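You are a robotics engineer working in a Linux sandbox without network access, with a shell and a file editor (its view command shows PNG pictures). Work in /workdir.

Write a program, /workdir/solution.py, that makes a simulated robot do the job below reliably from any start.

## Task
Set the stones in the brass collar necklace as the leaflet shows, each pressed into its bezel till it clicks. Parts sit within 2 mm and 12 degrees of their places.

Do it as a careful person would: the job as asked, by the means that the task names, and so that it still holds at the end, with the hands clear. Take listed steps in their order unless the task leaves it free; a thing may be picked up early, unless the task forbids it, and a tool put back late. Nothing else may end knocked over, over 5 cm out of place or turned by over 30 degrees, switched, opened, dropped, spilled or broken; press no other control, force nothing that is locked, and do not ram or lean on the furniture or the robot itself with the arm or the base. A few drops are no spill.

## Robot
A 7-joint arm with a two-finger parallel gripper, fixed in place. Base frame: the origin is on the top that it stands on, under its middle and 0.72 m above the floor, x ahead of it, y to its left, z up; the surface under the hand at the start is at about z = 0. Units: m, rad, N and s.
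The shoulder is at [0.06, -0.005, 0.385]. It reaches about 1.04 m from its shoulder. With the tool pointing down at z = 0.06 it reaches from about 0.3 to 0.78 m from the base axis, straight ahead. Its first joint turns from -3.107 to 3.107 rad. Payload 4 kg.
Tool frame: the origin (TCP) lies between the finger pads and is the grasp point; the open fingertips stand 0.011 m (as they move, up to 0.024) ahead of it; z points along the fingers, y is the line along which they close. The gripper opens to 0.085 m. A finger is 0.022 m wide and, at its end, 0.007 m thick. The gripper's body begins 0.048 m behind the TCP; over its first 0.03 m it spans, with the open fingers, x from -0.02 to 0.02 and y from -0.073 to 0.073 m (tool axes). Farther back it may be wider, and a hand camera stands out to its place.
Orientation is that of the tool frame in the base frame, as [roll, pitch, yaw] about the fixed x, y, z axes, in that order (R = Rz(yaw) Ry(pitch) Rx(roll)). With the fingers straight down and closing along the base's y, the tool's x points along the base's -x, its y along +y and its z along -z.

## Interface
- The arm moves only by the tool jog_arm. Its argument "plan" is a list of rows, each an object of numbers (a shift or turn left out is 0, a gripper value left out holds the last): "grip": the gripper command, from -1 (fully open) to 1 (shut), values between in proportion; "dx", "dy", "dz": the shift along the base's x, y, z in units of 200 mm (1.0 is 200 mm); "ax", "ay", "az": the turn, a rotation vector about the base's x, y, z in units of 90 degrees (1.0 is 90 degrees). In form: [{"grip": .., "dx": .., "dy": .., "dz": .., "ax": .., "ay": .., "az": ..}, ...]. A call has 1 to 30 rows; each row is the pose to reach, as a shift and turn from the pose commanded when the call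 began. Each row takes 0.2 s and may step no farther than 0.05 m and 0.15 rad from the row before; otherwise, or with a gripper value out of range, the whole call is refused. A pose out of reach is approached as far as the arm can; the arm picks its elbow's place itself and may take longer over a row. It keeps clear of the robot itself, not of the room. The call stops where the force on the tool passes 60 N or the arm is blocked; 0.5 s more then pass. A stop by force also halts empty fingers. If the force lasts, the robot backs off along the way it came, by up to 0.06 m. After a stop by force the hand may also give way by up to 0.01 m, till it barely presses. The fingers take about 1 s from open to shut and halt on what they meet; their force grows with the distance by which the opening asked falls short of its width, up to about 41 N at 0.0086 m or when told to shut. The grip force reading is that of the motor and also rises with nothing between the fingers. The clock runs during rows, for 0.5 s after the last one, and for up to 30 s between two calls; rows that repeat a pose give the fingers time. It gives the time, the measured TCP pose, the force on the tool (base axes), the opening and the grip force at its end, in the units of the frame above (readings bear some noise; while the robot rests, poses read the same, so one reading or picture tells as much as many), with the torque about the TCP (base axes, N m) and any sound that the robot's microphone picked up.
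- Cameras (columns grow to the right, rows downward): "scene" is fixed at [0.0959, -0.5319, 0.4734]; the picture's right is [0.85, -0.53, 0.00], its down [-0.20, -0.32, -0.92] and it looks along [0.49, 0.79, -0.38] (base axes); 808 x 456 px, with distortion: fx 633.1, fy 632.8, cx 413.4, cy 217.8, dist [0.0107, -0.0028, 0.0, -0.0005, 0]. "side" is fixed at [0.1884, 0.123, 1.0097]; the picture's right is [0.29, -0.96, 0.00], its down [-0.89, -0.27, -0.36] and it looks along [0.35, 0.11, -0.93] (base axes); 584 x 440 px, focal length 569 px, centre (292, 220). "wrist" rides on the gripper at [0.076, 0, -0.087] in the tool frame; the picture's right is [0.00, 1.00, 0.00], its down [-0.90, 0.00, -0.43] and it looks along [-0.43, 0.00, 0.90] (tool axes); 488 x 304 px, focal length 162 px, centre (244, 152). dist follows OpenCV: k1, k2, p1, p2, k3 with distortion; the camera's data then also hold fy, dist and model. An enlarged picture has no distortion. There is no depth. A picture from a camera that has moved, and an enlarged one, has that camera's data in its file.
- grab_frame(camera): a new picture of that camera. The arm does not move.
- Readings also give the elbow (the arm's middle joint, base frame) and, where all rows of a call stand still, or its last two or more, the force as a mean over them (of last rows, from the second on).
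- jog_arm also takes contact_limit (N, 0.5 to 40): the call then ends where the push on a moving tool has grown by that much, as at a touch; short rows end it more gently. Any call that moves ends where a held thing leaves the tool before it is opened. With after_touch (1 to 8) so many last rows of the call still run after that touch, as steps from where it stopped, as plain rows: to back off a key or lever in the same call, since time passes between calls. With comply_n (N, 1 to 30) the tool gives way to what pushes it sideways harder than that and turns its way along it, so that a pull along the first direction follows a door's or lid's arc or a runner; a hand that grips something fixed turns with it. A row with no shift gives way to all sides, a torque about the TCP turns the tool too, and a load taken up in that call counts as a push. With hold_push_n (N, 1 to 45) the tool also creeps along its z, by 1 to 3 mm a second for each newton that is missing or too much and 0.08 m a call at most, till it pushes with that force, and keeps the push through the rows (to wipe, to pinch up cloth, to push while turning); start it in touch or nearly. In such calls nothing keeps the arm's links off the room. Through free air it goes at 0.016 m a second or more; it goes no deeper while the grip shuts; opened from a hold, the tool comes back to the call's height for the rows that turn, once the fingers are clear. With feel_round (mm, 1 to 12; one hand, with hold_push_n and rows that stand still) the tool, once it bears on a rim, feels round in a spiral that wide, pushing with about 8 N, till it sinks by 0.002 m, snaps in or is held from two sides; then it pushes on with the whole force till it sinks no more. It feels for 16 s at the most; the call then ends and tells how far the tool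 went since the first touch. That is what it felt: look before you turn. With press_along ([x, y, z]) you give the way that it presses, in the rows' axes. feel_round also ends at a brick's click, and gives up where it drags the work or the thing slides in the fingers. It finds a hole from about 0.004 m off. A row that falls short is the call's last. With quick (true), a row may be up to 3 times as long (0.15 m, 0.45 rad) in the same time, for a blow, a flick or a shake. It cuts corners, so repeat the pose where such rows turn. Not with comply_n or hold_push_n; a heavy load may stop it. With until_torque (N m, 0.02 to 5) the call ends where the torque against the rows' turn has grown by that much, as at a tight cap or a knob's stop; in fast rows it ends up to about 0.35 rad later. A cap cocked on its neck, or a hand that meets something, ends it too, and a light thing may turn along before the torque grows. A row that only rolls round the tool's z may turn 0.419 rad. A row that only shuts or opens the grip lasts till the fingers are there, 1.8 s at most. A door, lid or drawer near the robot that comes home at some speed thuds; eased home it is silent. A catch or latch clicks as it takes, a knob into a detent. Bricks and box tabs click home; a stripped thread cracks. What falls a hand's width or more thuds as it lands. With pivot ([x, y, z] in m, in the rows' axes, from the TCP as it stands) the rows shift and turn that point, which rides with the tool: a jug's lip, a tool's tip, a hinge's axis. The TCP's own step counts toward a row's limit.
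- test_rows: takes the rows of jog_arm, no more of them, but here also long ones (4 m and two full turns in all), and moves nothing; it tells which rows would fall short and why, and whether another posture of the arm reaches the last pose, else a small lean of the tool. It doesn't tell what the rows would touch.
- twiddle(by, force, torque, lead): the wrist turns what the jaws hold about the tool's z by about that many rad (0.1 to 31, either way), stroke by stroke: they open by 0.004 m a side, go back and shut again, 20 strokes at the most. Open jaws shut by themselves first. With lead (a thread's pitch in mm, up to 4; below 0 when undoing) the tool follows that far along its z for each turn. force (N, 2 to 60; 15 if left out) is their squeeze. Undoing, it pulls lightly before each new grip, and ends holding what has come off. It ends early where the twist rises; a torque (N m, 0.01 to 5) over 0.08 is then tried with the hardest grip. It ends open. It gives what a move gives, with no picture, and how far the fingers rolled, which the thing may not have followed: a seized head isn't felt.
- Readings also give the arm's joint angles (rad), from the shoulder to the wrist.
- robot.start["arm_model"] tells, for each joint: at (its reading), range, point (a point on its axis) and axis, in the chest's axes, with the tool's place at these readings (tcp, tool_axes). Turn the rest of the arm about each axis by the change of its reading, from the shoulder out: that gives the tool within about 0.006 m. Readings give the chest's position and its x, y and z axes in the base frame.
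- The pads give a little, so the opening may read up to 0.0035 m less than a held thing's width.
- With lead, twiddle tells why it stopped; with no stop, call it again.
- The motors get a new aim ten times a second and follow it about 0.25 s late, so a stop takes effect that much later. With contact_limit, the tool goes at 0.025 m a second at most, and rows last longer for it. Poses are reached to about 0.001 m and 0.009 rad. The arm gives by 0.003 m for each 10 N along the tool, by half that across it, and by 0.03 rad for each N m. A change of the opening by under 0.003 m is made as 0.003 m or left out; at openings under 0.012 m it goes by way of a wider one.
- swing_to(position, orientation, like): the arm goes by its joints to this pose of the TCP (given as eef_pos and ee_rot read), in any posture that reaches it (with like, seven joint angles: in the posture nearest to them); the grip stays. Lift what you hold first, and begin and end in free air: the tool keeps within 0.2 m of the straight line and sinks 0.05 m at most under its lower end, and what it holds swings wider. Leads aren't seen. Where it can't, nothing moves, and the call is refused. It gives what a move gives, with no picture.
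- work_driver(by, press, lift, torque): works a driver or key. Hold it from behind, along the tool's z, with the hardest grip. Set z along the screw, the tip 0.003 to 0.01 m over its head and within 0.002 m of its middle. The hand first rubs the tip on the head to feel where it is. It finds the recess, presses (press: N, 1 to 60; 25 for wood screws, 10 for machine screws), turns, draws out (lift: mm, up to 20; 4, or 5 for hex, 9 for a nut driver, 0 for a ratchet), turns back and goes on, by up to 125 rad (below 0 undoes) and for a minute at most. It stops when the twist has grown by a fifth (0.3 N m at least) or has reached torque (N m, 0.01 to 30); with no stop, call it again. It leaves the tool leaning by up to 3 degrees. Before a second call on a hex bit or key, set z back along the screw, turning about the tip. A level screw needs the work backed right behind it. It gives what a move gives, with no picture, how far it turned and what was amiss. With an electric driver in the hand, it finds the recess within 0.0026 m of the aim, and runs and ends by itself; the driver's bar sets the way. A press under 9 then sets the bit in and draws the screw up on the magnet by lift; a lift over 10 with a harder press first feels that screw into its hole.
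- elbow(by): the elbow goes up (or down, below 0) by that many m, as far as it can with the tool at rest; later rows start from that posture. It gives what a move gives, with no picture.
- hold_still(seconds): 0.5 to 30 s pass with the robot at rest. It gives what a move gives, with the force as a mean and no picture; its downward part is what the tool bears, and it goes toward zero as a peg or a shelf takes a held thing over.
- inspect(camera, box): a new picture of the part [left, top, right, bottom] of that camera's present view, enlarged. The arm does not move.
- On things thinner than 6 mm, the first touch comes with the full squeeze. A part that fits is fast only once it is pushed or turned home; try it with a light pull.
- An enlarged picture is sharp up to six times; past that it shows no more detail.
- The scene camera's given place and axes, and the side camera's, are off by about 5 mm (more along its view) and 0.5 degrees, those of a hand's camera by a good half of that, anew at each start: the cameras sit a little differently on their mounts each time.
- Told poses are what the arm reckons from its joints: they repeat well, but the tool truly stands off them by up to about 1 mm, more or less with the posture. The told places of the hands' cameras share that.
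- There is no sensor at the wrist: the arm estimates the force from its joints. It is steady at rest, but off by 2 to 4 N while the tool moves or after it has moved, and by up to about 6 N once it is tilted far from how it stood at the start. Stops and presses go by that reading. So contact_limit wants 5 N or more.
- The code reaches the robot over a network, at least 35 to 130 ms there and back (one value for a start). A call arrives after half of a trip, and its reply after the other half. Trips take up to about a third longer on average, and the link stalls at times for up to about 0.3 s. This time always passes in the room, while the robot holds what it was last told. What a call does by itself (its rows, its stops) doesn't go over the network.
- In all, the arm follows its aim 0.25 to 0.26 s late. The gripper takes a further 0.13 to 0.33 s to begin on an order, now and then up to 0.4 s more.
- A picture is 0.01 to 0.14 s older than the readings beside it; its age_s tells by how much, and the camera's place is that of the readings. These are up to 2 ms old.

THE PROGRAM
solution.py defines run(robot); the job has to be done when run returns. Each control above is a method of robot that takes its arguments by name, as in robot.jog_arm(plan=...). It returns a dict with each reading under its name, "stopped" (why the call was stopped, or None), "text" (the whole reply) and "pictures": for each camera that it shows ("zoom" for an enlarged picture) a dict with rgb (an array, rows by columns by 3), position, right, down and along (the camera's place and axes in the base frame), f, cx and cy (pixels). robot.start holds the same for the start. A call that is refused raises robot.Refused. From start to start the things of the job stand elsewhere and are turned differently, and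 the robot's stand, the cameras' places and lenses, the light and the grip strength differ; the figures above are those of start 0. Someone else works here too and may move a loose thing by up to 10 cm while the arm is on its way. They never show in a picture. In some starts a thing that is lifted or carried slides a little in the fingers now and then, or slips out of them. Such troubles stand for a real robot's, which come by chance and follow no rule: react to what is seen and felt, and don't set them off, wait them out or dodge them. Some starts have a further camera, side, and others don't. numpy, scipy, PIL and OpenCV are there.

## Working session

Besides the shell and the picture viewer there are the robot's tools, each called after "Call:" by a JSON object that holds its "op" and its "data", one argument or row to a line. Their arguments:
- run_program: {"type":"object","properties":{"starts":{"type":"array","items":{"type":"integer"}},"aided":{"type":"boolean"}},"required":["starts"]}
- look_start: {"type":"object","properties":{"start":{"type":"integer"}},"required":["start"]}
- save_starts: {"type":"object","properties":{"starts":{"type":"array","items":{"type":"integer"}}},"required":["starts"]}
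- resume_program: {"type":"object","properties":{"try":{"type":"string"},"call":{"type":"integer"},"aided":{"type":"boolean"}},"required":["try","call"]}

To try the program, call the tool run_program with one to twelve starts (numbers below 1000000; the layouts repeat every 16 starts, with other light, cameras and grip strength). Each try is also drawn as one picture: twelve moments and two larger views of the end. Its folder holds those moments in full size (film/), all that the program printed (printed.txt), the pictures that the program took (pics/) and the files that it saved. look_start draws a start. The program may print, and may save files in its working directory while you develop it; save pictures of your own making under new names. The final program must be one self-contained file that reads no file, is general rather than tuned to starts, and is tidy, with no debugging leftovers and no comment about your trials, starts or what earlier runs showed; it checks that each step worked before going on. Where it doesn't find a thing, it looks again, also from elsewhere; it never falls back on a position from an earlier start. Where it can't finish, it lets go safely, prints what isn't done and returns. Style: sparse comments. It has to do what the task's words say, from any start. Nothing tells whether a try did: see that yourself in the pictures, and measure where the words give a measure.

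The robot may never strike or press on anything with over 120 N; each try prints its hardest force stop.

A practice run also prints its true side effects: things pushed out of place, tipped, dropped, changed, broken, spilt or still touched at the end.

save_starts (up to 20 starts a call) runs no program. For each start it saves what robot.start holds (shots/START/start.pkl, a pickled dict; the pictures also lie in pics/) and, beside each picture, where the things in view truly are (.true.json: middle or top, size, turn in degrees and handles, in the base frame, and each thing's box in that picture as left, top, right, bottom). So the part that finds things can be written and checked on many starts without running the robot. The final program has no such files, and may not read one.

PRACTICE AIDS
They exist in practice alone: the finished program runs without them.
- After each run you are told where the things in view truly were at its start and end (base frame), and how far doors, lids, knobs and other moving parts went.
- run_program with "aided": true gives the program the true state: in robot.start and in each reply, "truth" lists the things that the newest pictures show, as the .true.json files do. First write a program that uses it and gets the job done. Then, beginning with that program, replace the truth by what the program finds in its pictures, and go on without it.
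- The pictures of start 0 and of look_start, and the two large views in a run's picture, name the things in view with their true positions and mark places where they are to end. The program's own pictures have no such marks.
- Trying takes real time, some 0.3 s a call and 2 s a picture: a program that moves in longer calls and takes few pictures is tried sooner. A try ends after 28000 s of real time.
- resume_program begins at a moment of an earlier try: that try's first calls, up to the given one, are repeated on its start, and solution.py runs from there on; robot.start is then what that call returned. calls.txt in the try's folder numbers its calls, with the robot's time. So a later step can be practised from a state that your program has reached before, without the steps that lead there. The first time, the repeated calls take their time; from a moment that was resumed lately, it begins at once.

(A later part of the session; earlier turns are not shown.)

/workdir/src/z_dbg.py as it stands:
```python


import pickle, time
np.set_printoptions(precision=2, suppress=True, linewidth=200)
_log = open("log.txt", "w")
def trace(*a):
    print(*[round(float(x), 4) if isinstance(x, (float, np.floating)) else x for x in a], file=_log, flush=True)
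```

```bash
cd /workdir; ls; ls src tmp runs; cat build.sh; wc -l src/*; cat src/a_model.py
```

```text
__pycache__
build.sh
dev0.py
pics
runs
shots
solution.py
src
start0
tmp
runs:
002_start10
003_start9
004_start4
005_start4
006_start4
007_start4
008_start4
009_start4
010_start2
010_start8

src:
a_model.py
b_vision.py
c_arm.py
d_room.py
e_job.py
x1.py
z_dbg.py

tmp:
a.png
b.png
c.png
grid.py
m_scene.png
m_side.png
m_wrist.png
model.py
model2.py
model3.py
mont.py
plate.py
prof.py
t1.py
tr.py
#!/bin/bash
cd /workdir; cat src/[a-f]_*.py src/z_dbg.py ${1:-src/g_run.py} > solution.py
  128 src/a_model.py
  178 src/b_vision.py
  148 src/c_arm.py
   30 src/d_room.py
  158 src/e_job.py
   23 src/x1.py
    7 src/z_dbg.py
  672 total
"""Sets the stones in the brass collar, in the order of the leaflet's steps."""
from dataclasses import dataclass, field
from functools import lru_cache
from itertools import product

import cv2
import numpy as np
from scipy import ndimage
from scipy.optimize import least_squares
from scipy.spatial.transform import Rotation

MM = 1e-3
UP = np.array([0.0, 0.0, 1.0])

SHAPE = {"red": "round", "white": "round", "teal": "oval", "blue": "square",
         "orange": "drop", "green": "drop"}
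SYMMETRY = {"round": 0, "oval": 2, "square": 4, "drop": 1}

# The leaflet's steps: colour and bezel middle in mm. The collar's y points to the clasp.
LEAFLET = [
    [("red", -64.72, 1.83), ("white", -47.02, -15.87), ("red", -24.72, -27.23),
     ("white", 0.0, -31.15), ("red", 24.72, -27.23), ("white", 47.02, -15.87),
     ("red", 64.72, 1.83)],
    [("teal", -64.22, -39.53), ("blue", -33.75, -55.02), ("teal", 0.0, -60.40),
     ("blue", 33.75, -55.02), ("teal", 64.22, -39.53)],
    [("orange", -34.22, -88.30), ("green", 0.0, -92.47), ("orange", 34.22, -88.30)],
]
PLATE_CIRCLE = (-29.5 * MM, 87.5 * MM)
NECK_CIRCLE = (48.85 * MM, 68.0 * MM)

# Heights over the felt.
PLATE, SEAT, BEZEL_FLOOR, RIM, POST = 2.0 * MM, 0.8 * MM, 2.8 * MM, 4.1 * MM, 3.8 * MM
TRAY_HEIGHT = 24.2 * MM
STONE_SIDE, STONE_HEIGHT = 8 * MM, 12 * MM
BEZEL_PLAY = 0.38 * MM

# Fingertips ahead of the TCP, when shut and when a stone's width apart.
TIP_SHUT, TIP = 24.4 * MM, 24.7 * MM
CAMERA_IN_TOOL = np.array([0.076, 0.0, -0.087])
MAX_OPENING = 0.085


class GiveUp(Exception):
    pass


def wrap(angle):
    return (angle + np.pi) % (2 * np.pi) - np.pi


def direction(angle):
    return np.array([np.cos(angle), np.sin(angle), 0.0])


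def rot_z(angle):
    return Rotation.from_rotvec(angle * UP).as_matrix()


def place(pose, points):
    """Points of a thing at pose (x, y, z, yaw), or at each of many poses, in the base frame."""
    pose = np.asarray(pose)[..., None, :]
    c, s = np.cos(pose[..., 3]), np.sin(pose[..., 3])
    x, y, z = np.atleast_2d(points).T
    return np.stack([c * x - s * y, s * x + c * y, z + 0 * c], -1) + pose[..., :3]


def local(pose, points):
    return (np.asarray(points) - pose[:3]) @ rot_z(pose[3])


@lru_cache(None)
def outline(shape, count=48):
    """A stone's girdle and its outward normals."""
    t = (np.arange(count) + 0.5) * 2 * np.pi / count
    c, s = np.cos(t), np.sin(t)
    if shape == "round":
        x, y = 7 * c, 7 * s
    elif shape == "oval":
        x, y = 9 * c, 12 * s
    elif shape == "square":
        x, y = 8 * np.array([c, s]) / (abs(c) ** 5 + abs(s) ** 5) ** 0.2
    else:
        u = 1 - abs(t - np.pi / 2) / (np.pi / 2)
        x = np.where(s > 0, 9 * np.sign(c) * (1 - u * u), 9 * c)
        y = np.where(s > 0, 17.3 * u, 9 * s) - 4
    points = np.c_[x, y, 0 * x] * MM
    normals = np.cross(np.roll(points, -1, 0) - np.roll(points, 1, 0), UP)
    return points, normals / np.linalg.norm(normals, axis=1)[:, None]


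@lru_cache(None)
def body(shape):
    """Points on a stone's surface, from the middle of its foot."""
    girdle, normals = outline(shape)
    rings = [girdle - normals * 0.4 * MM, girdle + UP * 0.6 * MM]
    for a in np.radians([0, 15, 30, 45, 60, 75]):
        rings.append(girdle * np.cos(a) + UP * (STONE_SIDE + (STONE_HEIGHT - STONE_SIDE) * np.sin(a)))
    return np.vstack(rings)


@dataclass(eq=False)
class Bezel:
    colour: str
    at: np.ndarray
    step: int
    filled: bool = False
    done: bool = False

    @property
    def shape(self):
        return SHAPE[self.colour]


@dataclass(eq=False)
class Stone:
    colour: str
    pose: np.ndarray
    score: float = 0.0
    tries: int = 0

    @property
    def shape(self):
        return SHAPE[self.colour]


def make_bezels():
    return [Bezel(colour, np.array([x, y, 0.0]) * MM, step)
            for step, row in enumerate(LEAFLET) for colour, x, y in row]
```

```bash
cd /workdir; cat src/b_vision.py src/c_arm.py
```

```text
def sample(image, uv, outside=0):
    flat = (uv - 0.5).astype(np.float32).reshape(-1, uv.shape[-2], 2)
    values = cv2.remap(image, flat, None, cv2.INTER_LINEAR, borderValue=(outside,) * 4)
    return values.reshape(uv.shape[:-1] + image.shape[2:])


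def ramp(value, low, high):
    return np.clip((value - low) / (high - low), 0, 1).astype(np.float32)


class View:
    """A picture and its camera; mount corrects the told pose (shift and turn, camera axes)."""

    def __init__(self, picture, mount=np.zeros(6)):
        self.picture = picture
        self.rgb = np.asarray(picture["rgb"], np.float32)
        self.size = np.array(self.rgb.shape[1::-1])
        self.f = picture["f"]
        self.centre = np.array([picture["cx"], picture["cy"]])
        self.told = Rotation.from_matrix(np.array([picture[k] for k in ("right", "down", "along")]).T)
        self.remount(mount)

    def remount(self, mount):
        self.p = np.asarray(self.picture["position"]) + self.told.apply(mount[:3])
        self.R = (self.told * Rotation.from_rotvec(mount[3:])).as_matrix()
        return self

    def project(self, points):
        q = (points - self.p) @ self.R
        uv = self.centre + self.f * q[..., :2] / np.maximum(q[..., 2:], 1e-3)
        return np.clip(uv, -1e4, 1e4)

    def sees(self, points, margin=2):
        uv = self.project(points)
        return np.all((uv > margin) & (uv < self.size - margin), -1)

    def scale(self, point):
        """Pixels per metre at that point."""
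        return self.f / ((point - self.p) @ self.R[:, 2])

    def on_level(self, uv, z):
        ray = self.R @ np.r_[(uv - self.centre) / self.f, 1]
        return self.p + ray * (z - self.p[2]) / ray[2]

    def slopes(self, channels, sigma):
        """Gradient images, scaled so that a step of height one gives one."""
        sigma = max(sigma, 0.8)
        smooth = cv2.GaussianBlur(channels, (0, 0), sigma) * np.float32(2.5 * sigma)
        return np.gradient(smooth, axis=1), np.gradient(smooth, axis=0)


class Plan:
    """A level rectangle in a frame's axes, onto which pictures are rectified."""

    def __init__(self, frame, x_range, y_range, cell):
        self.frame, self.cell, self.corner = frame, cell, np.array([x_range[0], y_range[0]])
        self.x, self.y = np.meshgrid(np.arange(*x_range, cell), np.arange(*y_range, cell))
        flat = np.c_[self.x.ravel(), self.y.ravel(), np.zeros(self.x.size)]
        self.points = place(frame, flat).reshape(self.x.shape + (3,))

    def draw(self, view, image):
        return sample(image, view.project(self.points))


def brass_mask(rgb):
    r, b = rgb[..., 0], rgb[..., 2]
    return np.maximum(ramp((r - b) / (r + b + 20), 0.22, 0.42), ramp(r, 170, 230))


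def climb(score, start, span, counts=7, rounds=3):
    """Maximises score(poses) on a grid about start that shrinks from round to round."""
    best, span = np.array(start, float), np.array(span, float)
    axes = [np.linspace(-1, 1, n) if s else [0.0] for s, n in np.broadcast(span, counts)]
    grid = np.array(list(product(*axes)))
    for _ in range(rounds):
        poses = best + grid * span
        values = score(poses)
        best = poses[values.argmax()]
        span = span * 2.4 / (np.asarray(counts) - 1)
    return best, float(values.max())


def collar_template(plan, bezels, yaw):
    x, y, _ = local(np.r_[0, 0, 0, yaw], plan.points).transpose(2, 0, 1)
    y = y + PLATE_CIRCLE[0]
    from_neck, from_middle = np.hypot(x, y - NECK_CIRCLE[0]), np.hypot(x, y - PLATE_CIRCLE[0])
    image = ((from_middle < PLATE_CIRCLE[1]) & (from_neck > NECK_CIRCLE[1])).astype(np.float32)
    for bezel in bezels:
        hole = place([0, 0, 0, yaw], outline(bezel.shape)[0] + bezel.at - [0, PLATE_CIRCLE[0], 0])
        corners = np.round((hole[:, :2] - plan.corner) / plan.cell * 16).astype(np.int32)
        cv2.fillConvexPoly(image, corners, 0.4 if bezel.filled else 0.0, shift=4)
    return cv2.GaussianBlur(image, (0, 0), 0.8)


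def match_collar(view, bezels, felt, centre, reach, cell, yaws):
    """The collar's pose, to a cell or so, and its correlation with the picture."""
    half = 0.096
    span = (-reach - half, reach + half)
    plan = Plan(np.r_[centre[:2], felt + BEZEL_FLOOR, 0], span, span, cell)
    patch = Plan(np.zeros(4), (-half, half), (-half, half), cell)
    shine = np.sqrt(np.maximum(view.rgb @ np.float32([1, 0.5, -0.7]), 0))
    blur = max(0.3, 0.4 * cell * view.scale(plan.frame[:3]))
    image = plan.draw(view, cv2.GaussianBlur(shine, (0, 0), min(blur, 4)))
    image[~view.sees(plan.points)] = 7
    image += np.indices(image.shape).sum(0) % 2 * np.float32(0.5)
    best = (None, -1.0)
    for yaw in yaws:
        fit = cv2.matchTemplate(image, collar_template(patch, bezels, yaw), cv2.TM_CCOEFF_NORMED)
        _, value, _, spot = cv2.minMaxLoc(fit)
        if value > best[1]:
            middle = centre[:2] + np.array(spot) * cell - reach
            origin = place(np.r_[middle, felt, yaw], [0, -PLATE_CIRCLE[0], 0])[0]
            best = (np.r_[origin, yaw], value)
    return best


def edge_response(view, slopes, poses, points, normals):
    uv = view.project(place(poses, points))
    return sum(sample(slope, uv).reshape(uv.shape[:-1] + (-1,)) * normals[:, [k]]
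               for k, slope in enumerate(slopes))


def find_bezels(view, collar, bezels, reach):
    """Where the dark floors of these bezels are seen: {bezel: pixel of its middle}."""
    mask = brass_mask(view.rgb)
    scale = view.scale(place(collar, [0, PLATE_CIRCLE[0], 0])[0])
    coarse, fine = view.slopes(mask, scale * 0.9 * MM), view.slopes(mask, scale * 0.3 * MM)
    found = {}
    for bezel in bezels:
        girdle, normals = outline(bezel.shape)
        pose = np.r_[place(collar, bezel.at)[0], collar[3]]
        # The floor is bounded by the rim's top on the near side and by the wall's foot beyond.
        near = ((local(pose, view.p) - girdle) * normals).sum(1) > 0
        edge = girdle + normals * BEZEL_PLAY + np.where(near, RIM, BEZEL_FLOOR)[:, None] * UP
        if not view.sees(place(pose, edge)).all():
            continue
        along = view.project(place(pose, edge + np.cross(UP, normals) * 0.1 * MM)) - view.project(place(pose, edge))
        outward = np.c_[-along[:, 1], along[:, 0]] / np.linalg.norm(along, axis=1)[:, None]
        for slopes, span in ((coarse, reach), (fine, 0.7 * MM)):
            def score(poses):
                return edge_response(view, slopes, poses, edge, outward).mean((1, 2))
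            pose, value = climb(score, pose, [span, span, 0, 0], 9)
        response = edge_response(view, fine, pose, edge, outward)
        if np.mean(response > 0.2) > 0.7:
            found[bezel] = view.project(pose[:3] + UP * BEZEL_FLOOR)
    return found


def fit_collar(view, collar, found):
    """The collar's pose from the bezels found, and how many of them agree with it."""
    seen = np.array([view.on_level(uv, collar[2] + BEZEL_FLOOR)[:2] for uv in found.values()])
    model = np.array([bezel.at for bezel in found])

    def misfit(xy_yaw):
        return place(np.insert(xy_yaw, 2, 0), model)[:, :2] - seen

    def residual(xy_yaw):
        return np.r_[misfit(xy_yaw).ravel() / (0.15 * MM), (xy_yaw[2] - collar[3]) / 0.01]

    best = least_squares(residual, collar[[0, 1, 3]], loss="soft_l1").x
    return np.insert(best, 2, collar[2]), int(np.sum(np.linalg.norm(misfit(best), axis=1) < 0.8 * MM))


def fit_mount(sightings, collar):
    """The wrist camera's mounting error and the collar's pose, from several views of the bezels."""
    def residual(v):
        pose = collar + np.insert(v[6:9], 2, 0) * MM
        parts = [v[:3] / 3, v[3:6] / 6, v[9:] / 0.25]
        for (view, found), sag in zip(sightings, v[9:].reshape(-1, 3)):
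            points = place(pose, [bezel.at + UP * BEZEL_FLOOR for bezel in found]) + sag * MM
            error = view.remount(v[:6] * MM).project(points) - np.array(list(found.values()))
            parts.append(error.ravel() / view.scale(points.mean(0)) / (0.1 * MM))
        return np.concatenate(parts)

    v = least_squares(residual, np.zeros(9 + 3 * len(sightings)), loss="soft_l1").x
    return v[:6] * MM, collar + np.insert(v[6:9], 2, 0) * MM


def hand_axes(heading, pitch=0.0):
    """Fingers down, the camera toward heading; a positive pitch swings the fingers that way."""
    return rot_z(heading) @ np.diag([1.0, -1.0, -1.0]) @ Rotation.from_euler("y", pitch).as_matrix()


@dataclass
class Pose:
    p: np.ndarray
    heading: float
    pitch: float = 0.0

    @property
    def R(self):
        return hand_axes(self.heading, self.pitch)

    def shifted(self, by):
        return Pose(self.p + by, self.heading, self.pitch)

    def at_height(self, z):
        return Pose(np.r_[self.p[:2], z], self.heading, self.pitch)


class Arm:
    MAX_TWIST = np.radians(150)

    def __init__(self, robot):
        self.robot, self.state = robot, robot.start
        model = robot.start["arm_model"]
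        chest, axes = np.array(robot.start["chest position"]), np.array(robot.start["chest axes"])
        joints = chest + np.array(model["point"] + [model["tcp"]]) @ axes
        self.shoulder = np.r_[joints[0, :2], joints[1, 2]]
        upper, fore, self.hand_length = (np.linalg.norm(joints[a] - joints[b]) for a, b in ((1, 3), (3, 5), (5, 7)))
        folded = np.sqrt(upper ** 2 + fore ** 2 + 2 * upper * fore * np.cos(model["range"][3][1]))
        self.span = (folded + 0.02, upper + fore - 0.015)
        self.mount = np.zeros(6)
        self.grip = -1.0
        self.snaps = 0
        self.aim_p, self.aim_R = self.p, self.R

    @property
    def p(self):
        return np.array(self.state["eef_pos"], float)

    @property
    def R(self):
        return Rotation.from_euler("xyz", self.state["ee_rot"]).as_matrix()

    @property
    def pose(self):
        R = self.R
        heading = np.arctan2(R[0, 1], -R[1, 1])
        return Pose(self.p, heading, np.arctan2(R[2, 0], -R[2, 2]))

    @property
    def width(self):
        return self.state["gripper_width"]

    def wrist(self, pose):
        return pose.p - pose.R[:, 2] * self.hand_length - self.shoulder

    def twist(self, pose):
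        """The camera's side as seen from the shoulder; the last joint follows it."""
        wrist = self.wrist(pose)
        return wrap(pose.heading - np.arctan2(wrist[1], wrist[0]))

    def reaches(self, pose):
        stretch = np.linalg.norm(self.wrist(pose))
        return self.span[0] < stretch < self.span[1] and abs(self.twist(pose)) < self.MAX_TWIST

    def note(self, reply):
        self.state = reply
        heard = " ".join(line for line in reply["text"].splitlines() if line.startswith("heard"))
        self.snaps += "snap" in heard or "click" in heard

    def send(self, waypoints, **options):
        """Runs through (position, axes) waypoints; False if the arm was stopped."""
        for first in range(0, len(waypoints), 20):
            part = waypoints[first:first + 20]
            rows = []
            for p, R in part:
                turn = Rotation.from_matrix(R @ self.aim_R.T).as_rotvec()
                values = np.r_[self.grip, (p - self.aim_p) / 0.2, turn / (np.pi / 2)]
                rows.append(dict(zip(("grip", "dx", "dy", "dz", "ax", "ay", "az"), map(float, values))))
            self.note(self.robot.jog_arm(plan=rows, **options))
            self.aim_p, self.aim_R = part[-1]
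            if self.state["stopped"]:
                self.aim_p, self.aim_R = self.p, self.R
                return False
        return True

    def path(self, goals, stride):
        """Waypoints through the goals, turning the way that keeps the last joint in its range."""
        start = self.pose
        start.p = self.aim_p
        last_joint = self.state["joint angles"][-1]
        twist = last_joint + wrap(self.twist(start) - last_joint)
        waypoints = []
        for goal in goals:
            swing = wrap(goal.heading - self.twist(goal) - start.heading + twist)
            end_twist = self.twist(goal)
            if abs(wrap(goal.heading - start.heading)) < 0.05 and abs(swing) < 0.1:
                end_twist = twist + wrap(end_twist - twist)
            turn, tilt, shift = swing + end_twist - twist, goal.pitch - start.pitch, goal.p - start.p
            count = int(max(np.linalg.norm(shift) / stride, np.hypot(turn, tilt) / 0.125)) + 1
            for k in np.arange(1, count + 1) / count:
                waypoints.append((start.p + k * shift, hand_axes(start.heading + k * turn, start.pitch + k * tilt)))
            start, twist = goal, end_twist
        return waypoints

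    def move(self, *goals, stride=0.04, **options):
        """Moves through free air; False if the last goal was not reached."""
        if not self.send(self.path(goals, stride), **options):
            return False
        miss = np.linalg.norm(self.p - self.aim_p)
        if miss > 2 * MM:
            self.aim_p, self.aim_R = self.p, self.R
        return miss < 4 * MM

    def nudge(self, shift, axes=None, stride=0.004, **options):
        """Shifts the commanded pose, whatever the tool bears."""
        count = int(np.linalg.norm(shift) / stride) + 1
        axes = self.aim_R if axes is None else axes
        return self.send([(self.aim_p + shift * k / count, axes) for k in range(1, count + 1)], **options)

    def rest(self):
        self.note(self.robot.hold_still(seconds=0.5))

    def set_opening(self, opening, now=True):
        self.grip = float(np.clip(1 - 2 * opening / MAX_OPENING, -1, 1))
        if now:
            self.nudge(np.zeros(3))

    def picture(self, camera="wrist"):
        reply = self.robot.grab_frame(camera=camera)
        return View(reply["pictures"][camera], self.mount * (camera == "wrist"))

    def zoom(self, points):
        """An enlarged wrist picture that holds these points."""
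        wide = View(self.robot.start["pictures"]["wrist"])
        R0 = Rotation.from_euler("xyz", self.robot.start["ee_rot"]).as_matrix()
        uv = wide.remount(self.mount).project((points - self.p) @ self.R @ R0.T + self.robot.start["eef_pos"])
        low, high = np.clip(uv.min(0), 0, wide.size), np.clip(uv.max(0), 0, wide.size)
        half = wide.size / 2 * np.clip(np.max((high - low) / wide.size), 1 / 6, 1)
        middle = np.clip((low + high) / 2, half, wide.size - half)
        box = [int(round(v)) for v in (*(middle - half), *(middle + half))]
        return View(self.robot.inspect(camera="wrist", box=box)["pictures"]["zoom"], self.mount)
```

```bash
cd /workdir; cat src/d_room.py src/e_job.py src/z_dbg.py src/x1.py
```

```text
def hand_points(opening):
    """Points on the hull of the fingers, the gripper, the camera and the wrist, in the tool frame."""
    gap = opening / 2
    sections = [(TIP, 0.011, gap + 0.007), (0.012, 0.011, gap + 0.014), (-0.012, 0.014, gap + 0.022),
                (-0.030, 0.020, 0.062), (-0.048, 0.020, 0.073), (-0.078, 0.020, 0.073)]
    points = [(i * x, j * y, z) for z, x, y in sections for i in (-1, 1) for j in (-1, 0, 1)]
    for z in (-0.08, -0.11, -0.14, -0.2, -0.26, -0.32):
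        points += [direction(a) * 0.047 + UP * z for a in np.arange(12) * np.pi / 6]
    points += product((0.05, 0.1), (-0.025, 0.025), (-0.085, -0.125))
    points += product((0.085,), (-0.05, 0.05), (-0.15, -0.21))
    return np.array(points)


def box_distance(points, low, high):
    outside = np.maximum(np.array(low) - points, points - np.array(high))
    return np.linalg.norm(np.maximum(outside, 0), axis=-1) + np.minimum(outside.max(-1), 0)


def room_clearance(pose, tray, opening):
    """The hand's least distance from the robot's stand and from the leaflet behind the tray."""
    points = pose.p + hand_points(opening) @ pose.R.T
    stand = box_distance(points, (-0.088, -0.128, 0.055), (0.126, 0.223, 0.101))
    pedestal = np.maximum(np.linalg.norm(points[:, :2] - (0.0, 0.045), axis=1) - 0.11, points[:, 2] - 0.06)
    column = np.linalg.norm(points[:, :2] - (0.06, 0.0), axis=1) - 0.06
    pole = np.linalg.norm(points[:, :2] - (-0.05, 0.175), axis=1) - 0.06
    x, y, z = local(tray, points).T
    leaflet = np.max([(0.165 + 0.45 * z - y) * 0.9, abs(x) - 0.26, z - 0.25, y - 0.4], axis=0)
    return min(part.min() for part in (stand, pedestal, column, pole, leaflet))


class Setter:
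    def __init__(self, robot):
        self.arm = Arm(robot)
        self.bezels = make_bezels()
        self.stones = []
        self.collar = self.tray = None

    @property
    def felt(self):
        return self.collar[2]

    def allowed(self, pose, opening=0.03, margin=0.004):
        return self.arm.reaches(pose) and room_clearance(pose, self.tray, opening) > margin

    def travel(self, goal):
        """Goes to the goal over the stones, and high over the stand or the leaflet if they are in the way."""
        arm = self.arm
        start = arm.pose
        lowest = self.felt + 0.056
        for height in (lowest, 0.16, 0.24, 0.33):
            stops = [start.at_height(max(start.p[2], height)), goal.at_height(max(goal.p[2], height)), goal]
            way = arm.path(stops[:2], 0.02)
            if all(self.passable(p, R) for p, R in way[1:-1]):
                break
        return arm.move(*stops)

    def passable(self, p, R):
        pose = Pose(p, np.arctan2(R[0, 1], -R[1, 1]), np.arctan2(R[2, 0], -R[2, 2]))
        return room_clearance(pose, self.tray, self.arm.width) > 0.002

    def viewpoint(self, point, height, heading=None):
        """A pose from which the wrist camera looks down on the point."""
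        heading = self.arm.pose.heading if heading is None else heading
        options = []
        for turn, pitch, slant in product(np.radians(np.arange(-180, 180, 20)),
                                          (0.15, 0.0, 0.35, -0.2, -0.4, -0.6), (0.0, 0.25, 0.5, 0.75)):
            if -0.1 < slant + pitch < 0.42:
                camera = point + height * (UP + np.tan(slant) * direction(heading + turn))
                pose = Pose(camera - hand_axes(heading + turn, pitch) @ CAMERA_IN_TOOL, heading + turn, pitch)
                options.append((0.3 * abs(turn) + abs(pitch - 0.1) + 4 * slant, pose))
        options.sort(key=lambda option: option[0])
        return next((pose for _, pose in options if self.allowed(pose, margin=0.012)), None)

    # The collar

    def collar_middle(self):
        return place(self.collar, [0, -0.045, BEZEL_FLOOR])[0]

    def collar_view(self):
        rim = [direction(a) * 0.08 + [0, -0.04, 0] for a in np.arange(8) * np.pi / 4]
        return self.arm.zoom(place(self.collar, rim))

    def sight_collar(self, reach):
        """Goes over the collar's supposed place and finds it there; False if it is not there."""
        pose = self.viewpoint(self.collar_middle(), 0.24)
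        if pose is None or not self.travel(pose):
            return False
        self.arm.rest()
        middle = place(self.collar, [0, PLATE_CIRCLE[0], 0])[0]
        view = self.arm.picture()
        guess, _ = match_collar(view, self.bezels, self.felt, middle, reach, 2 * MM, np.radians(np.arange(0, 360, 4)))
        before, self.collar = self.collar, guess
        if self.refine_collar(self.collar_view()):
            return True
        self.collar = before
        return False

    def refine_collar(self, view):
        middle = place(self.collar, [0, PLATE_CIRCLE[0], 0])[0]
        yaws = self.collar[3] + np.radians(np.arange(-5, 5.1, 1))
        guess, value = match_collar(view, self.bezels, self.felt, middle, 0.012, 1 * MM, yaws)
        empty = [bezel for bezel in self.bezels if not bezel.filled]
        found = find_bezels(view, guess, empty, 3 * MM)
        trace("refine", value, len(found), guess)  #dbg
        if value < 0.55 or len(found) < 0.4 * len(empty):
            return {}
        self.collar, _ = fit_collar(view, guess, found)
        return found

    def collar_guesses(self, views):
        yaws = np.radians(np.arange(0, 360, 6))
        guesses = [match_collar(view, self.bezels, TRAY_HEIGHT, np.array([0.35, 0.0]), 0.7, 3 * MM, yaws)
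                   for view in views]
        return [pose for pose, value in sorted(guesses, key=lambda guess: -guess[1]) if value > 0.5]

    def find_collar(self):
        arm = self.arm
        arm.set_opening(0.03, now=False)
        arm.move(arm.pose.at_height(max(arm.p[2], 0.36)))
        cameras = list(arm.robot.start["pictures"])
        for bearing in (None, 0.3, 1.0, -0.4, -1.1):
            if bearing is not None:
                arm.move(arm.pose.at_height(0.38), Pose(direction(bearing) * 0.5 + UP * 0.38, bearing, 0.2))
            for guess in self.collar_guesses([arm.picture(camera) for camera in cameras]):
                self.collar = self.tray = guess
                if self.sight_collar(0.05):
                    self.tray = self.collar
                    return
        raise GiveUp("the collar was not found")

    def touch_felt(self):
        """Takes the felt's height by touch, inside the neck ring."""
        arm = self.arm
        spot = place(self.collar, [0, 0.025, TIP_SHUT])[0]
        pose = next(pose for pose in self.uprights(spot + UP * 0.012, arm.pose.heading) if self.allowed(pose))
        arm.set_opening(0.0, now=False)
        self.travel(pose.shifted(UP * 0.03))
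        for _ in range(6):
            if arm.nudge(-UP * 0.02, stride=0.002, contact_limit=6):
                continue
            before = arm.p[2]
            arm.nudge(-UP * 0.004)
            if before - arm.p[2] < 1.5 * MM:
                level = arm.p[2] - TIP_SHUT
                trace("felt", level, arm.state["force"])  #dbg
                arm.nudge(UP * 0.03, stride=0.02)
                self.collar, self.tray = (np.r_[pose[:2], level, pose[3]] for pose in (self.collar, self.tray))
                return
        raise GiveUp("the felt was not felt")

    @staticmethod
    def uprights(p, heading):
        turns = sorted(np.radians(np.arange(-180, 180, 15)), key=abs)
        return [Pose(p, heading + turn) for turn in turns]

    def calibrate(self):
        """Finds how the wrist camera sits on its mount by viewing the bezels from all round."""
        arm = self.arm
        arm.set_opening(0.03, now=False)
        middle = self.collar_middle()
        bearing = np.arctan2(*(middle - arm.shoulder)[1::-1])
        rounds = list(zip(np.radians([130, 95, 50, 0, -45, -85, -125]),
                          (0.13, 0.19, 0.125, 0.13, 0.2, 0.125, 0.13), (0, 0.25, 0, 0.2, -0.2, 0, 0)))
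        sightings = []
        for twist, height, pitch in rounds[::1 if arm.twist(arm.pose) > 0 else -1]:
            heading = bearing + twist
            camera = middle + height * (UP + np.tan(0.15 - pitch) * direction(heading))
            pose = Pose(camera - hand_axes(heading, pitch) @ CAMERA_IN_TOOL, heading, pitch)
            if self.allowed(pose) and self.travel(pose):
                arm.rest()
                view = self.collar_view()
                found = self.refine_collar(view)
                trace("cam", arm.R.T @ (view.picture["position"] - arm.p) * 1e3, (Rotation.from_matrix(arm.R).inv() * view.told).as_rotvec() * 1e3)  #dbg
                if found:
                    sightings.append((view, found))
        if len(sightings) < 3:
            raise GiveUp("the bezels could not be made out")
        for _ in range(2):
            arm.mount, self.collar = fit_mount(sightings, self.collar)
            empty = [bezel for bezel in self.bezels if not bezel.filled]
            sightings = [(view, find_bezels(view.remount(arm.mount), self.collar, empty, 2 * MM) or found)
                         for view, found in sightings]
        self.tray = self.collar
        trace("mount", arm.mount * 1e3, "collar", self.collar * 1e3)  #dbg
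        for view, found in sightings:  #dbg
            c, n = fit_collar(view, self.collar, found); trace("  view", len(found), n, (c - self.collar) * 1e3)  #dbg


import pickle, time
np.set_printoptions(precision=2, suppress=True, linewidth=200)
_log = open("log.txt", "w")
def trace(*a):
    print(*[round(float(x), 4) if isinstance(x, (float, np.floating)) else x for x in a], file=_log, flush=True)


def run(robot):
    job = Setter(robot); arm = job.arm
    job.find_collar(); job.touch_felt(); job.calibrate()
    D = []
    for x, y in ((-0.2, -0.04), (0, -0.04), (0.2, -0.04), (0.24, -0.16)):
        c = place(job.tray, [x, y, 0.01])[0]
        pose = job.viewpoint(c, 0.2)
        ok = job.travel(pose); arm.rest()
        trace("tile", x, y, ok, pose, arm.state["joint angles"])
        D.append((c, arm.zoom(c + np.array([direction(a) * 0.1 for a in np.arange(8) * np.pi / 4])).picture))
    pickle.dump((arm.mount, job.collar, D), open("tiles.pkl", "wb"))
    rng = np.random.default_rng(0)
    for k in range(4):
        pose = Pose(place(job.collar, [rng.uniform(-0.06, 0.06), rng.uniform(-0.09, 0), 0.06])[0], job.collar[3] + rng.choice([1.57, -1.57, 3.14]))
        job.travel(pose); arm.rest(); o = [(arm.p - pose.p) * 1e3]
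        for i in range(5):
            t = pose.p - UP * 0.002 * (i + 1) * (k % 2)
            arm.nudge(t - arm.p)
            if k // 2: arm.rest()
            o.append((arm.p - t) * 1e3)
        trace("trim", *o)
```

```bash
cd /workdir; ls runs/010_start8 runs/010_start8/pics runs/010_start2/pics; cat runs/010_start8/log.txt; cat runs/010_start2/log.txt; cat tmp/grid.py; cat tmp/model3.py
```

```text
runs/010_start2/pics:
000_scene.json
000_scene.png
000_side.json
000_side.png
000_wrist.json
000_wrist.png
002_scene.json
002_scene.png
003_wrist.json
003_wrist.png
004_side.json
004_side.png
008_wrist.json
008_wrist.png
009_zoom.json
009_zoom.png
020_zoom.json
020_zoom.png
023_zoom.json
023_zoom.png
027_zoom.json
027_zoom.png
030_zoom.json
030_zoom.png
034_zoom.json
034_zoom.png
037_zoom.json
037_zoom.png
041_zoom.json
041_zoom.png
045_zoom.json
045_zoom.png
048_zoom.json
048_zoom.png
052_zoom.json
052_zoom.png
055_zoom.json
055_zoom.png

runs/010_start8:
calls.txt
film
film.png
log.txt
pics
printed.txt
solution.py
tiles.pkl

runs/010_start8/pics:
000_scene.json
000_scene.png
000_side.json
000_side.png
000_wrist.json
000_wrist.png
002_scene.json
002_scene.png
003_wrist.json
003_wrist.png
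004_side.json
004_side.png
008_wrist.json
008_wrist.png
009_zoom.json
009_zoom.png
020_zoom.json
020_zoom.png
023_zoom.json
023_zoom.png
027_zoom.json
027_zoom.png
030_zoom.json
030_zoom.png
034_zoom.json
034_zoom.png
037_zoom.json
037_zoom.png
041_zoom.json
041_zoom.png
045_zoom.json
045_zoom.png
048_zoom.json
048_zoom.png
052_zoom.json
052_zoom.png
056_zoom.json
056_zoom.png
refine 0.9054 9 [0.25 0.38 0.02 4.71]
felt 0.0232 [-1.0, -1.0, 10.2]
refine 0.8254 9 [0.25 0.38 0.02 4.71]
cam [ 76.7    0.57 -87.7 ] [-348.08 -349.38 1541.87]
refine 0.8998 11 [0.25 0.38 0.02 4.71]
cam [ 77.14   0.25 -87.43] [-347.33 -348.45 1543.46]
refine 0.7465 5 [0.24 0.38 0.02 4.71]
cam [ 77.01  -0.16 -87.75] [-347.04 -349.99 1542.11]
refine 0.7354 6 [0.24 0.38 0.02 4.71]
cam [ 76.45  -0.57 -87.63] [-349.48 -349.65 1541.01]
refine 0.853 10 [0.24 0.38 0.02 4.71]
cam [ 75.81  -0.35 -87.52] [-349.04 -350.59 1542.64]
refine 0.7916 3 [0.24 0.39 0.02 4.72]
cam [ 75.84  -0.37 -87.35] [-350.09 -349.52 1542.55]
refine 0.7316 4 [0.24 0.39 0.02 4.72]
cam [ 75.58   0.14 -87.55] [-348.93 -348.4  1543.22]
mount [ 0.56 -2.89  0.08 -3.23  1.81  2.32] collar [ 244.41  384.25   23.2  4711.63]
  view 5 5 [ 0.   -0.02  0.    0.5 ]
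  view 11 10 [-0.29 -0.06  0.   -0.84]
  view 5 4 [0.37 0.22 0.   0.99]
  view 5 4 [-0.42 -0.5   0.   -0.22]
tile -0.2 -0.04 True Pose(p=array([0.17, 0.64, 0.14]), heading=np.float64(-0.9630011853065281), pitch=0.15) [1.747, 1.274, 1.009, 0.822, -0.833, 1.459, -2.053]
tile 0 -0.04 True Pose(p=array([0.17, 0.44, 0.14]), heading=np.float64(-0.9667682975965547), pitch=0.15) [1.913, 0.908, 0.859, 1.752, -0.674, 0.923, -1.752]
tile 0.2 -0.04 True Pose(p=array([0.17, 0.24, 0.14]), heading=np.float64(-0.9669114349442), pitch=0.15) [1.85, 0.642, 0.799, 2.4, -0.77, 0.463, -1.384]
tile 0.24 -0.16 True Pose(p=array([0.09, 0.15, 0.18]), heading=np.float64(0.7784166448761952), pitch=-0.4) [0.255, 1.253, -1.635, 2.414, 0.913, 1.274, -1.777]
trim [ 0.12 -0.66 -0.3 ] [-0.38  0.44 -0.4 ] [ 0.92 -0.46  0.6 ] [-0.38  0.44 -0.5 ] [-0.28  0.44  0.4 ] [-0.08 -0.66  0.7 ]
trim [ 0.25 -0.18 -0.1 ] [-0.05  0.12 -0.2 ] [-0.35 -0.18 -0.5 ] [0.05 0.02 0.6 ] [0.05 0.22 0.1 ] [-0.15  0.02 -0.3 ]
trim [-0.27  0.05 -0.1 ] [-0.27  0.05 -0.1 ] [ 0.43 -0.25 -0.2 ] [ 0.43 -0.25 -0.2 ] [-0.37 -0.35  0.8 ] [ 0.23  0.95 -0.2 ]
trim [ 0.04 -0.62 -0.1 ] [ 0.64  0.48 -0.2 ] [-0.26 -0.62  0.4 ] [-0.46  0.48  0.1 ] [ 0.64 -0.02  0.  ] [-0.16 -0.52  0.  ]
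refine 0.8758 13 [0.55 0.21 0.02 3.93]
felt 0.0233 [-3.2, -0.7, 9.5]
refine 0.7909 9 [0.55 0.21 0.02 3.93]
cam [ 75.75   0.11 -87.63] [-349.8  -347.66 1539.62]
refine 0.8898 12 [0.55 0.21 0.02 3.92]
cam [ 76.23   0.77 -87.88] [-347.93 -348.32 1541.77]
refine 0.7392 6 [0.55 0.2  0.02 3.92]
cam [ 76.26   0.6  -87.73] [-349.61 -347.83 1540.18]
refine 0.6869 8 [0.55 0.2  0.02 3.93]
cam [ 76.91   0.34 -87.52] [-348.38 -347.73 1540.04]
refine 0.8401 7 [0.55 0.2  0.02 3.92]
cam [ 76.63   0.02 -87.96] [-347.71 -347.18 1541.02]
refine 0.7778 6 [0.55 0.2  0.02 3.92]
cam [ 76.89  -0.51 -87.75] [-347.74 -348.8  1541.02]
refine 0.6913 3 [0.55 0.2  0.02 3.92]
cam [ 76.38  -0.46 -87.71] [-348.12 -349.48 1541.25]
mount [-0.82  0.4  -0.39 -6.78 -4.29  2.44] collar [ 551.66  203.4    23.3  3921.03]
  view 10 9 [-0.04  0.17  0.   -0.13]
  view 13 13 [-0.08  0.01  0.   -0.04]
  view 6 6 [-0.34 -0.11  0.   -0.01]
  view 8 7 [0.15 0.08 0.   0.06]
  view 5 4 [-0.33  0.36  0.   -0.42]
  view 6 5 [-0.09 -0.56  0.   -7.8 ]
tile -0.2 -0.04 True Pose(p=array([0.63, 0.42, 0.14]), heading=np.float64(-1.0048746698050253), pitch=0.15) [0.833, 1.335, 0.731, 0.449, -0.565, 1.461, -1.559]
tile 0 -0.04 True Pose(p=array([0.49, 0.28, 0.14]), heading=np.float64(-1.0064737776773327), pitch=0.15) [1.11, 0.925, 0.761, 1.609, -0.592, 0.86, -1.182]
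tile 0.2 -0.04 True Pose(p=array([0.35, 0.14, 0.14]), heading=np.float64(-1.0064737776773327), pitch=0.15) [1.091, 0.637, 0.672, 2.29, -0.653, 0.391, -0.918]
tile 0.24 -0.16 True Pose(p=array([0.24, 0.2 , 0.14]), heading=np.float64(-1.0064737776773327), pitch=0.15) [1.529, 0.611, 0.712, 2.409, -0.712, 0.379, -1.229]
trim [-0.17  0.31 -0.1 ] [-0.17  0.31 -0.1 ] [-0.17  0.31 -0.1 ] [-0.17 -1.19 -0.1 ] [0.73 0.01 0.2 ] [-0.37  0.11  0.1 ]
trim [-0.61  0.07 -0.4 ] [ 0.59 -0.13  0.8 ] [-0.51  0.07 -0.9 ] [-0.01  0.17  0.2 ] [-0.01 -0.03 -0.5 ] [-0.21  0.17  0.8 ]
trim [-0.34  0.03  0.2 ] [-0.24  0.03  0.2 ] [-0.24 -0.07 -0.9 ] [ 0.66 -0.07  0.1 ] [-0.44 -0.27  0.1 ] [-0.44 -0.27  0.1 ]
trim [-0.63  0.13 -0.2 ] [ 0.37  0.23 -0.1 ] [-0.43  0.13  0.  ] [-0.33  0.13 -0.1 ] [-0.03 -0.17  0.7 ] [ 0.27  0.13 -0.3 ]
import cv2,sys,numpy as np
def grid(files,cols,w,out):
    I=[]
    for f in files:
        im=cv2.imread(f) if isinstance(f,str) else f
        im=cv2.resize(im,(w,int(round(im.shape[0]*w/im.shape[1]))),interpolation=cv2.INTER_AREA if w<im.shape[1] else cv2.INTER_CUBIC)
        if isinstance(f,str): cv2.putText(im,f.split('/')[-1][:-4],(3,14),0,0.45,(0,255,255),1)
        I.append(im)
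    h=max(i.shape[0] for i in I)
    I=[np.pad(i,((0,h-i.shape[0]),(0,0),(0,0))) for i in I]
    while len(I)%cols: I.append(np.zeros_like(I[0]))
    cv2.imwrite(out,np.vstack([np.hstack(I[i:i+cols]) for i in range(0,len(I),cols)]))
if __name__=='__main__':
    grid(sys.argv[4:],int(sys.argv[2]),int(sys.argv[3]),sys.argv[1])
from model import *
from scipy import ndimage as ni
def outline(shape,n=48):
    t=(np.arange(n)+0.5)*2*np.pi/n; c,s=np.cos(t),np.sin(t)
    if shape=='round': P=np.c_[7*c,7*s]
    if shape=='oval': P=np.c_[9*c,12*s]
    if shape=='square': P=8*np.c_[c,s]/((abs(c)**5+abs(s)**5)**0.2)[:,None]
    if shape=='drop':
        u=1-abs(t-np.pi/2)/(np.pi/2)
        P=np.where((s>0)[:,None],np.c_[9*np.sign(c)*(1-u*u),-4+17*u],np.c_[9*c,-4+9*s])
    d=np.roll(P,-1,0)-np.roll(P,1,0); N=np.c_[d[:,1],-d[:,0]]; N/=np.linalg.norm(N,axis=1)[:,None]
    return P/1e3,N
half=[('round',0,-29.5),('round',25.3,-25.6),('round',48.2,-14),('round',66.3,4),('oval',0,-59.5),('square',34.6,-54),('oval',65.8,-38),('drop',0,-92),('drop',35,-88)]
def bez(x):
    B=[]
    for i,(s,a,b) in enumerate(half):
        for sg in ((1,) if a==0 else (1,-1)): B.append((s,np.array([sg*(a+x[2*i]*(a!=0)),b+x[2*i+1]])/1e3))
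    return B
def W(xy,z,x,i):
    e=x[32+3*i:35+3*i]/1e3
    return np.c_[(xy@Rot.from_euler('z',x[24]/1e3).as_matrix()[:2,:2].T+[x[25]/1e3,0])@Rc.T+c,np.broadcast_to(z,len(xy))]+e
x=np.zeros(32+3*len(L))
def pts(x,i,B,mask=None):
    z=L[i][1]; out=[]
    for s,p in B:
        P,N=outline(s); Nw=N@Rc.T
        P0=W(P+p,0.026,x,i); far=((z['position'][:2]-P0[:,:2])*Nw).sum(1)<0
        h=np.where(far,0.0255+x[26]/1e3,0.028+x[27]/1e3)
        out.append((W(P+p+N*(0.0005+x[28]/1e3),h,x,i),np.c_[Nw,np.zeros(len(P))]))
    return out
pr=lambda x,i,P: proj(L[i][1],P,x[18:21]/1e3,x[21:24]/1e3)
for it,rng in enumerate((5,3,1.5,1.5)):
    obs=[]
    for i in range(len(L)):
        img=L[i][1]['rgb'].astype(np.float32); o=[]
        for P,N in pts(x,i,bez(x)):
            def samp(Q):
                uv=(pr(x,i,Q)-0.5).astype(np.float32); return cv2.remap(img,uv[...,0],uv[...,1],cv2.INTER_LINEAR,borderValue=(-1e3,)*3)
            fl=np.median(samp((P.mean(0)+(P-P.mean(0))*0.4)[None])[0],0)
            t=np.arange(-rng,rng+0.01,0.1)/1e3
            Q=P[:,None]+N[:,None]*t[None,:,None]; v=samp(Q)
            g=lambda v:v[...,0]+v[...,1]*0.5-v[...,2]*0.8
            d=g(v)-g(fl); ok=np.zeros(len(P),bool); uv=np.zeros((len(P),2))
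            for k in range(len(P)):
                if v[k].min()<-10 or d[k,0]>25 or d[k].max()<40: continue
                j0=np.argmax(d[k]>25); top=d[k,j0:j0+8].max(); j=np.argmax(d[k]>top/2)
                if j==0: continue
                ok[k]=True; uv[k]=pr(x,i,Q[k,j-1]+(Q[k,j]-Q[k,j-1])*(top/2-d[k,j-1])/(d[k,j]-d[k,j-1]))
            if ok.mean()<0.8: ok[:]=False
            a_=pr(x,i,P); tg=pr(x,i,P+np.cross([0,0,1],N)*1e-4)-a_; nn=np.c_[tg[:,1],-tg[:,0]]/np.linalg.norm(tg,axis=1)[:,None]
            o.append((ok,uv,nn))
        obs.append([np.concatenate(q) for q in zip(*o)])
    def res(x,sep=False):
        r=[]; B=bez(x)
        for i in range(len(L)):
            P=np.vstack([p for p,n in pts(x,i,B)]); ok,uv,nn=obs[i]
            r.append(((pr(x,i,P)-uv)*nn).sum(1)[ok])
        return r if sep else np.concatenate(r+[x[32:]*2,x[:32]*0.01])
    x=least_squares(res,x,loss='soft_l1',f_scale=0.5,max_nfev=6).x
    print(it,[round(float(np.sqrt(np.mean(q**2))),2) for q in res(x,True)])
print([(s,round(a+x[2*i]*(a!=0),2),round(b+x[2*i+1],2)) for i,(s,a,b) in enumerate(half)])
print('cam',x[18:24].round(2),'yaw,x',x[24:26].round(2),'floor',25.5+x[26],'rim',28+x[27],'clear',0.5+x[28]); print(x[32:].reshape(-1,3).round(2).T)
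```

View /workdir/start0/pics/000_side.png

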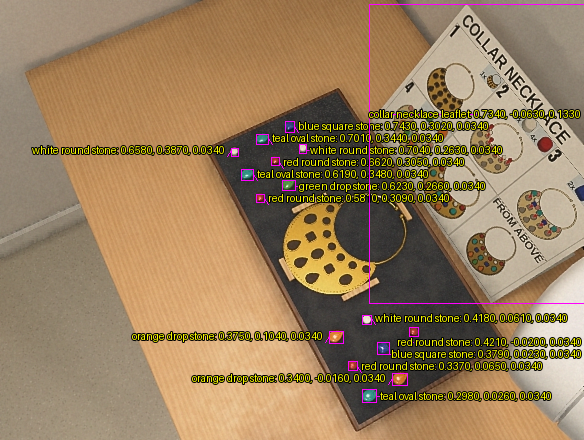

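```bash
cd /workdir; python3 tmp/grid.py tmp/a.png 3 600 runs/010_start8/pics/0{09,20,23,27,30,34,37,41}_zoom.png runs/010_start2/pics/041_zoom.png; python3 -c "
import cv2; print(cv2.imread('runs/010_start8/pics/020_zoom.png').shape)"; cat runs/010_start8/pics/020_zoom.json
```

```text
(304, 488, 3)
{"position": [0.1823, 0.3759, 0.1569], "right": [-0.3373, 0.9414, 0.0026], "down": [0.8503, 0.3034, 0.4302], "along": [0.4042, 0.1474, -0.9027], "f": 266.0, "cx": 250.6, "cy": 248.9, "age_s": 0.033}
```

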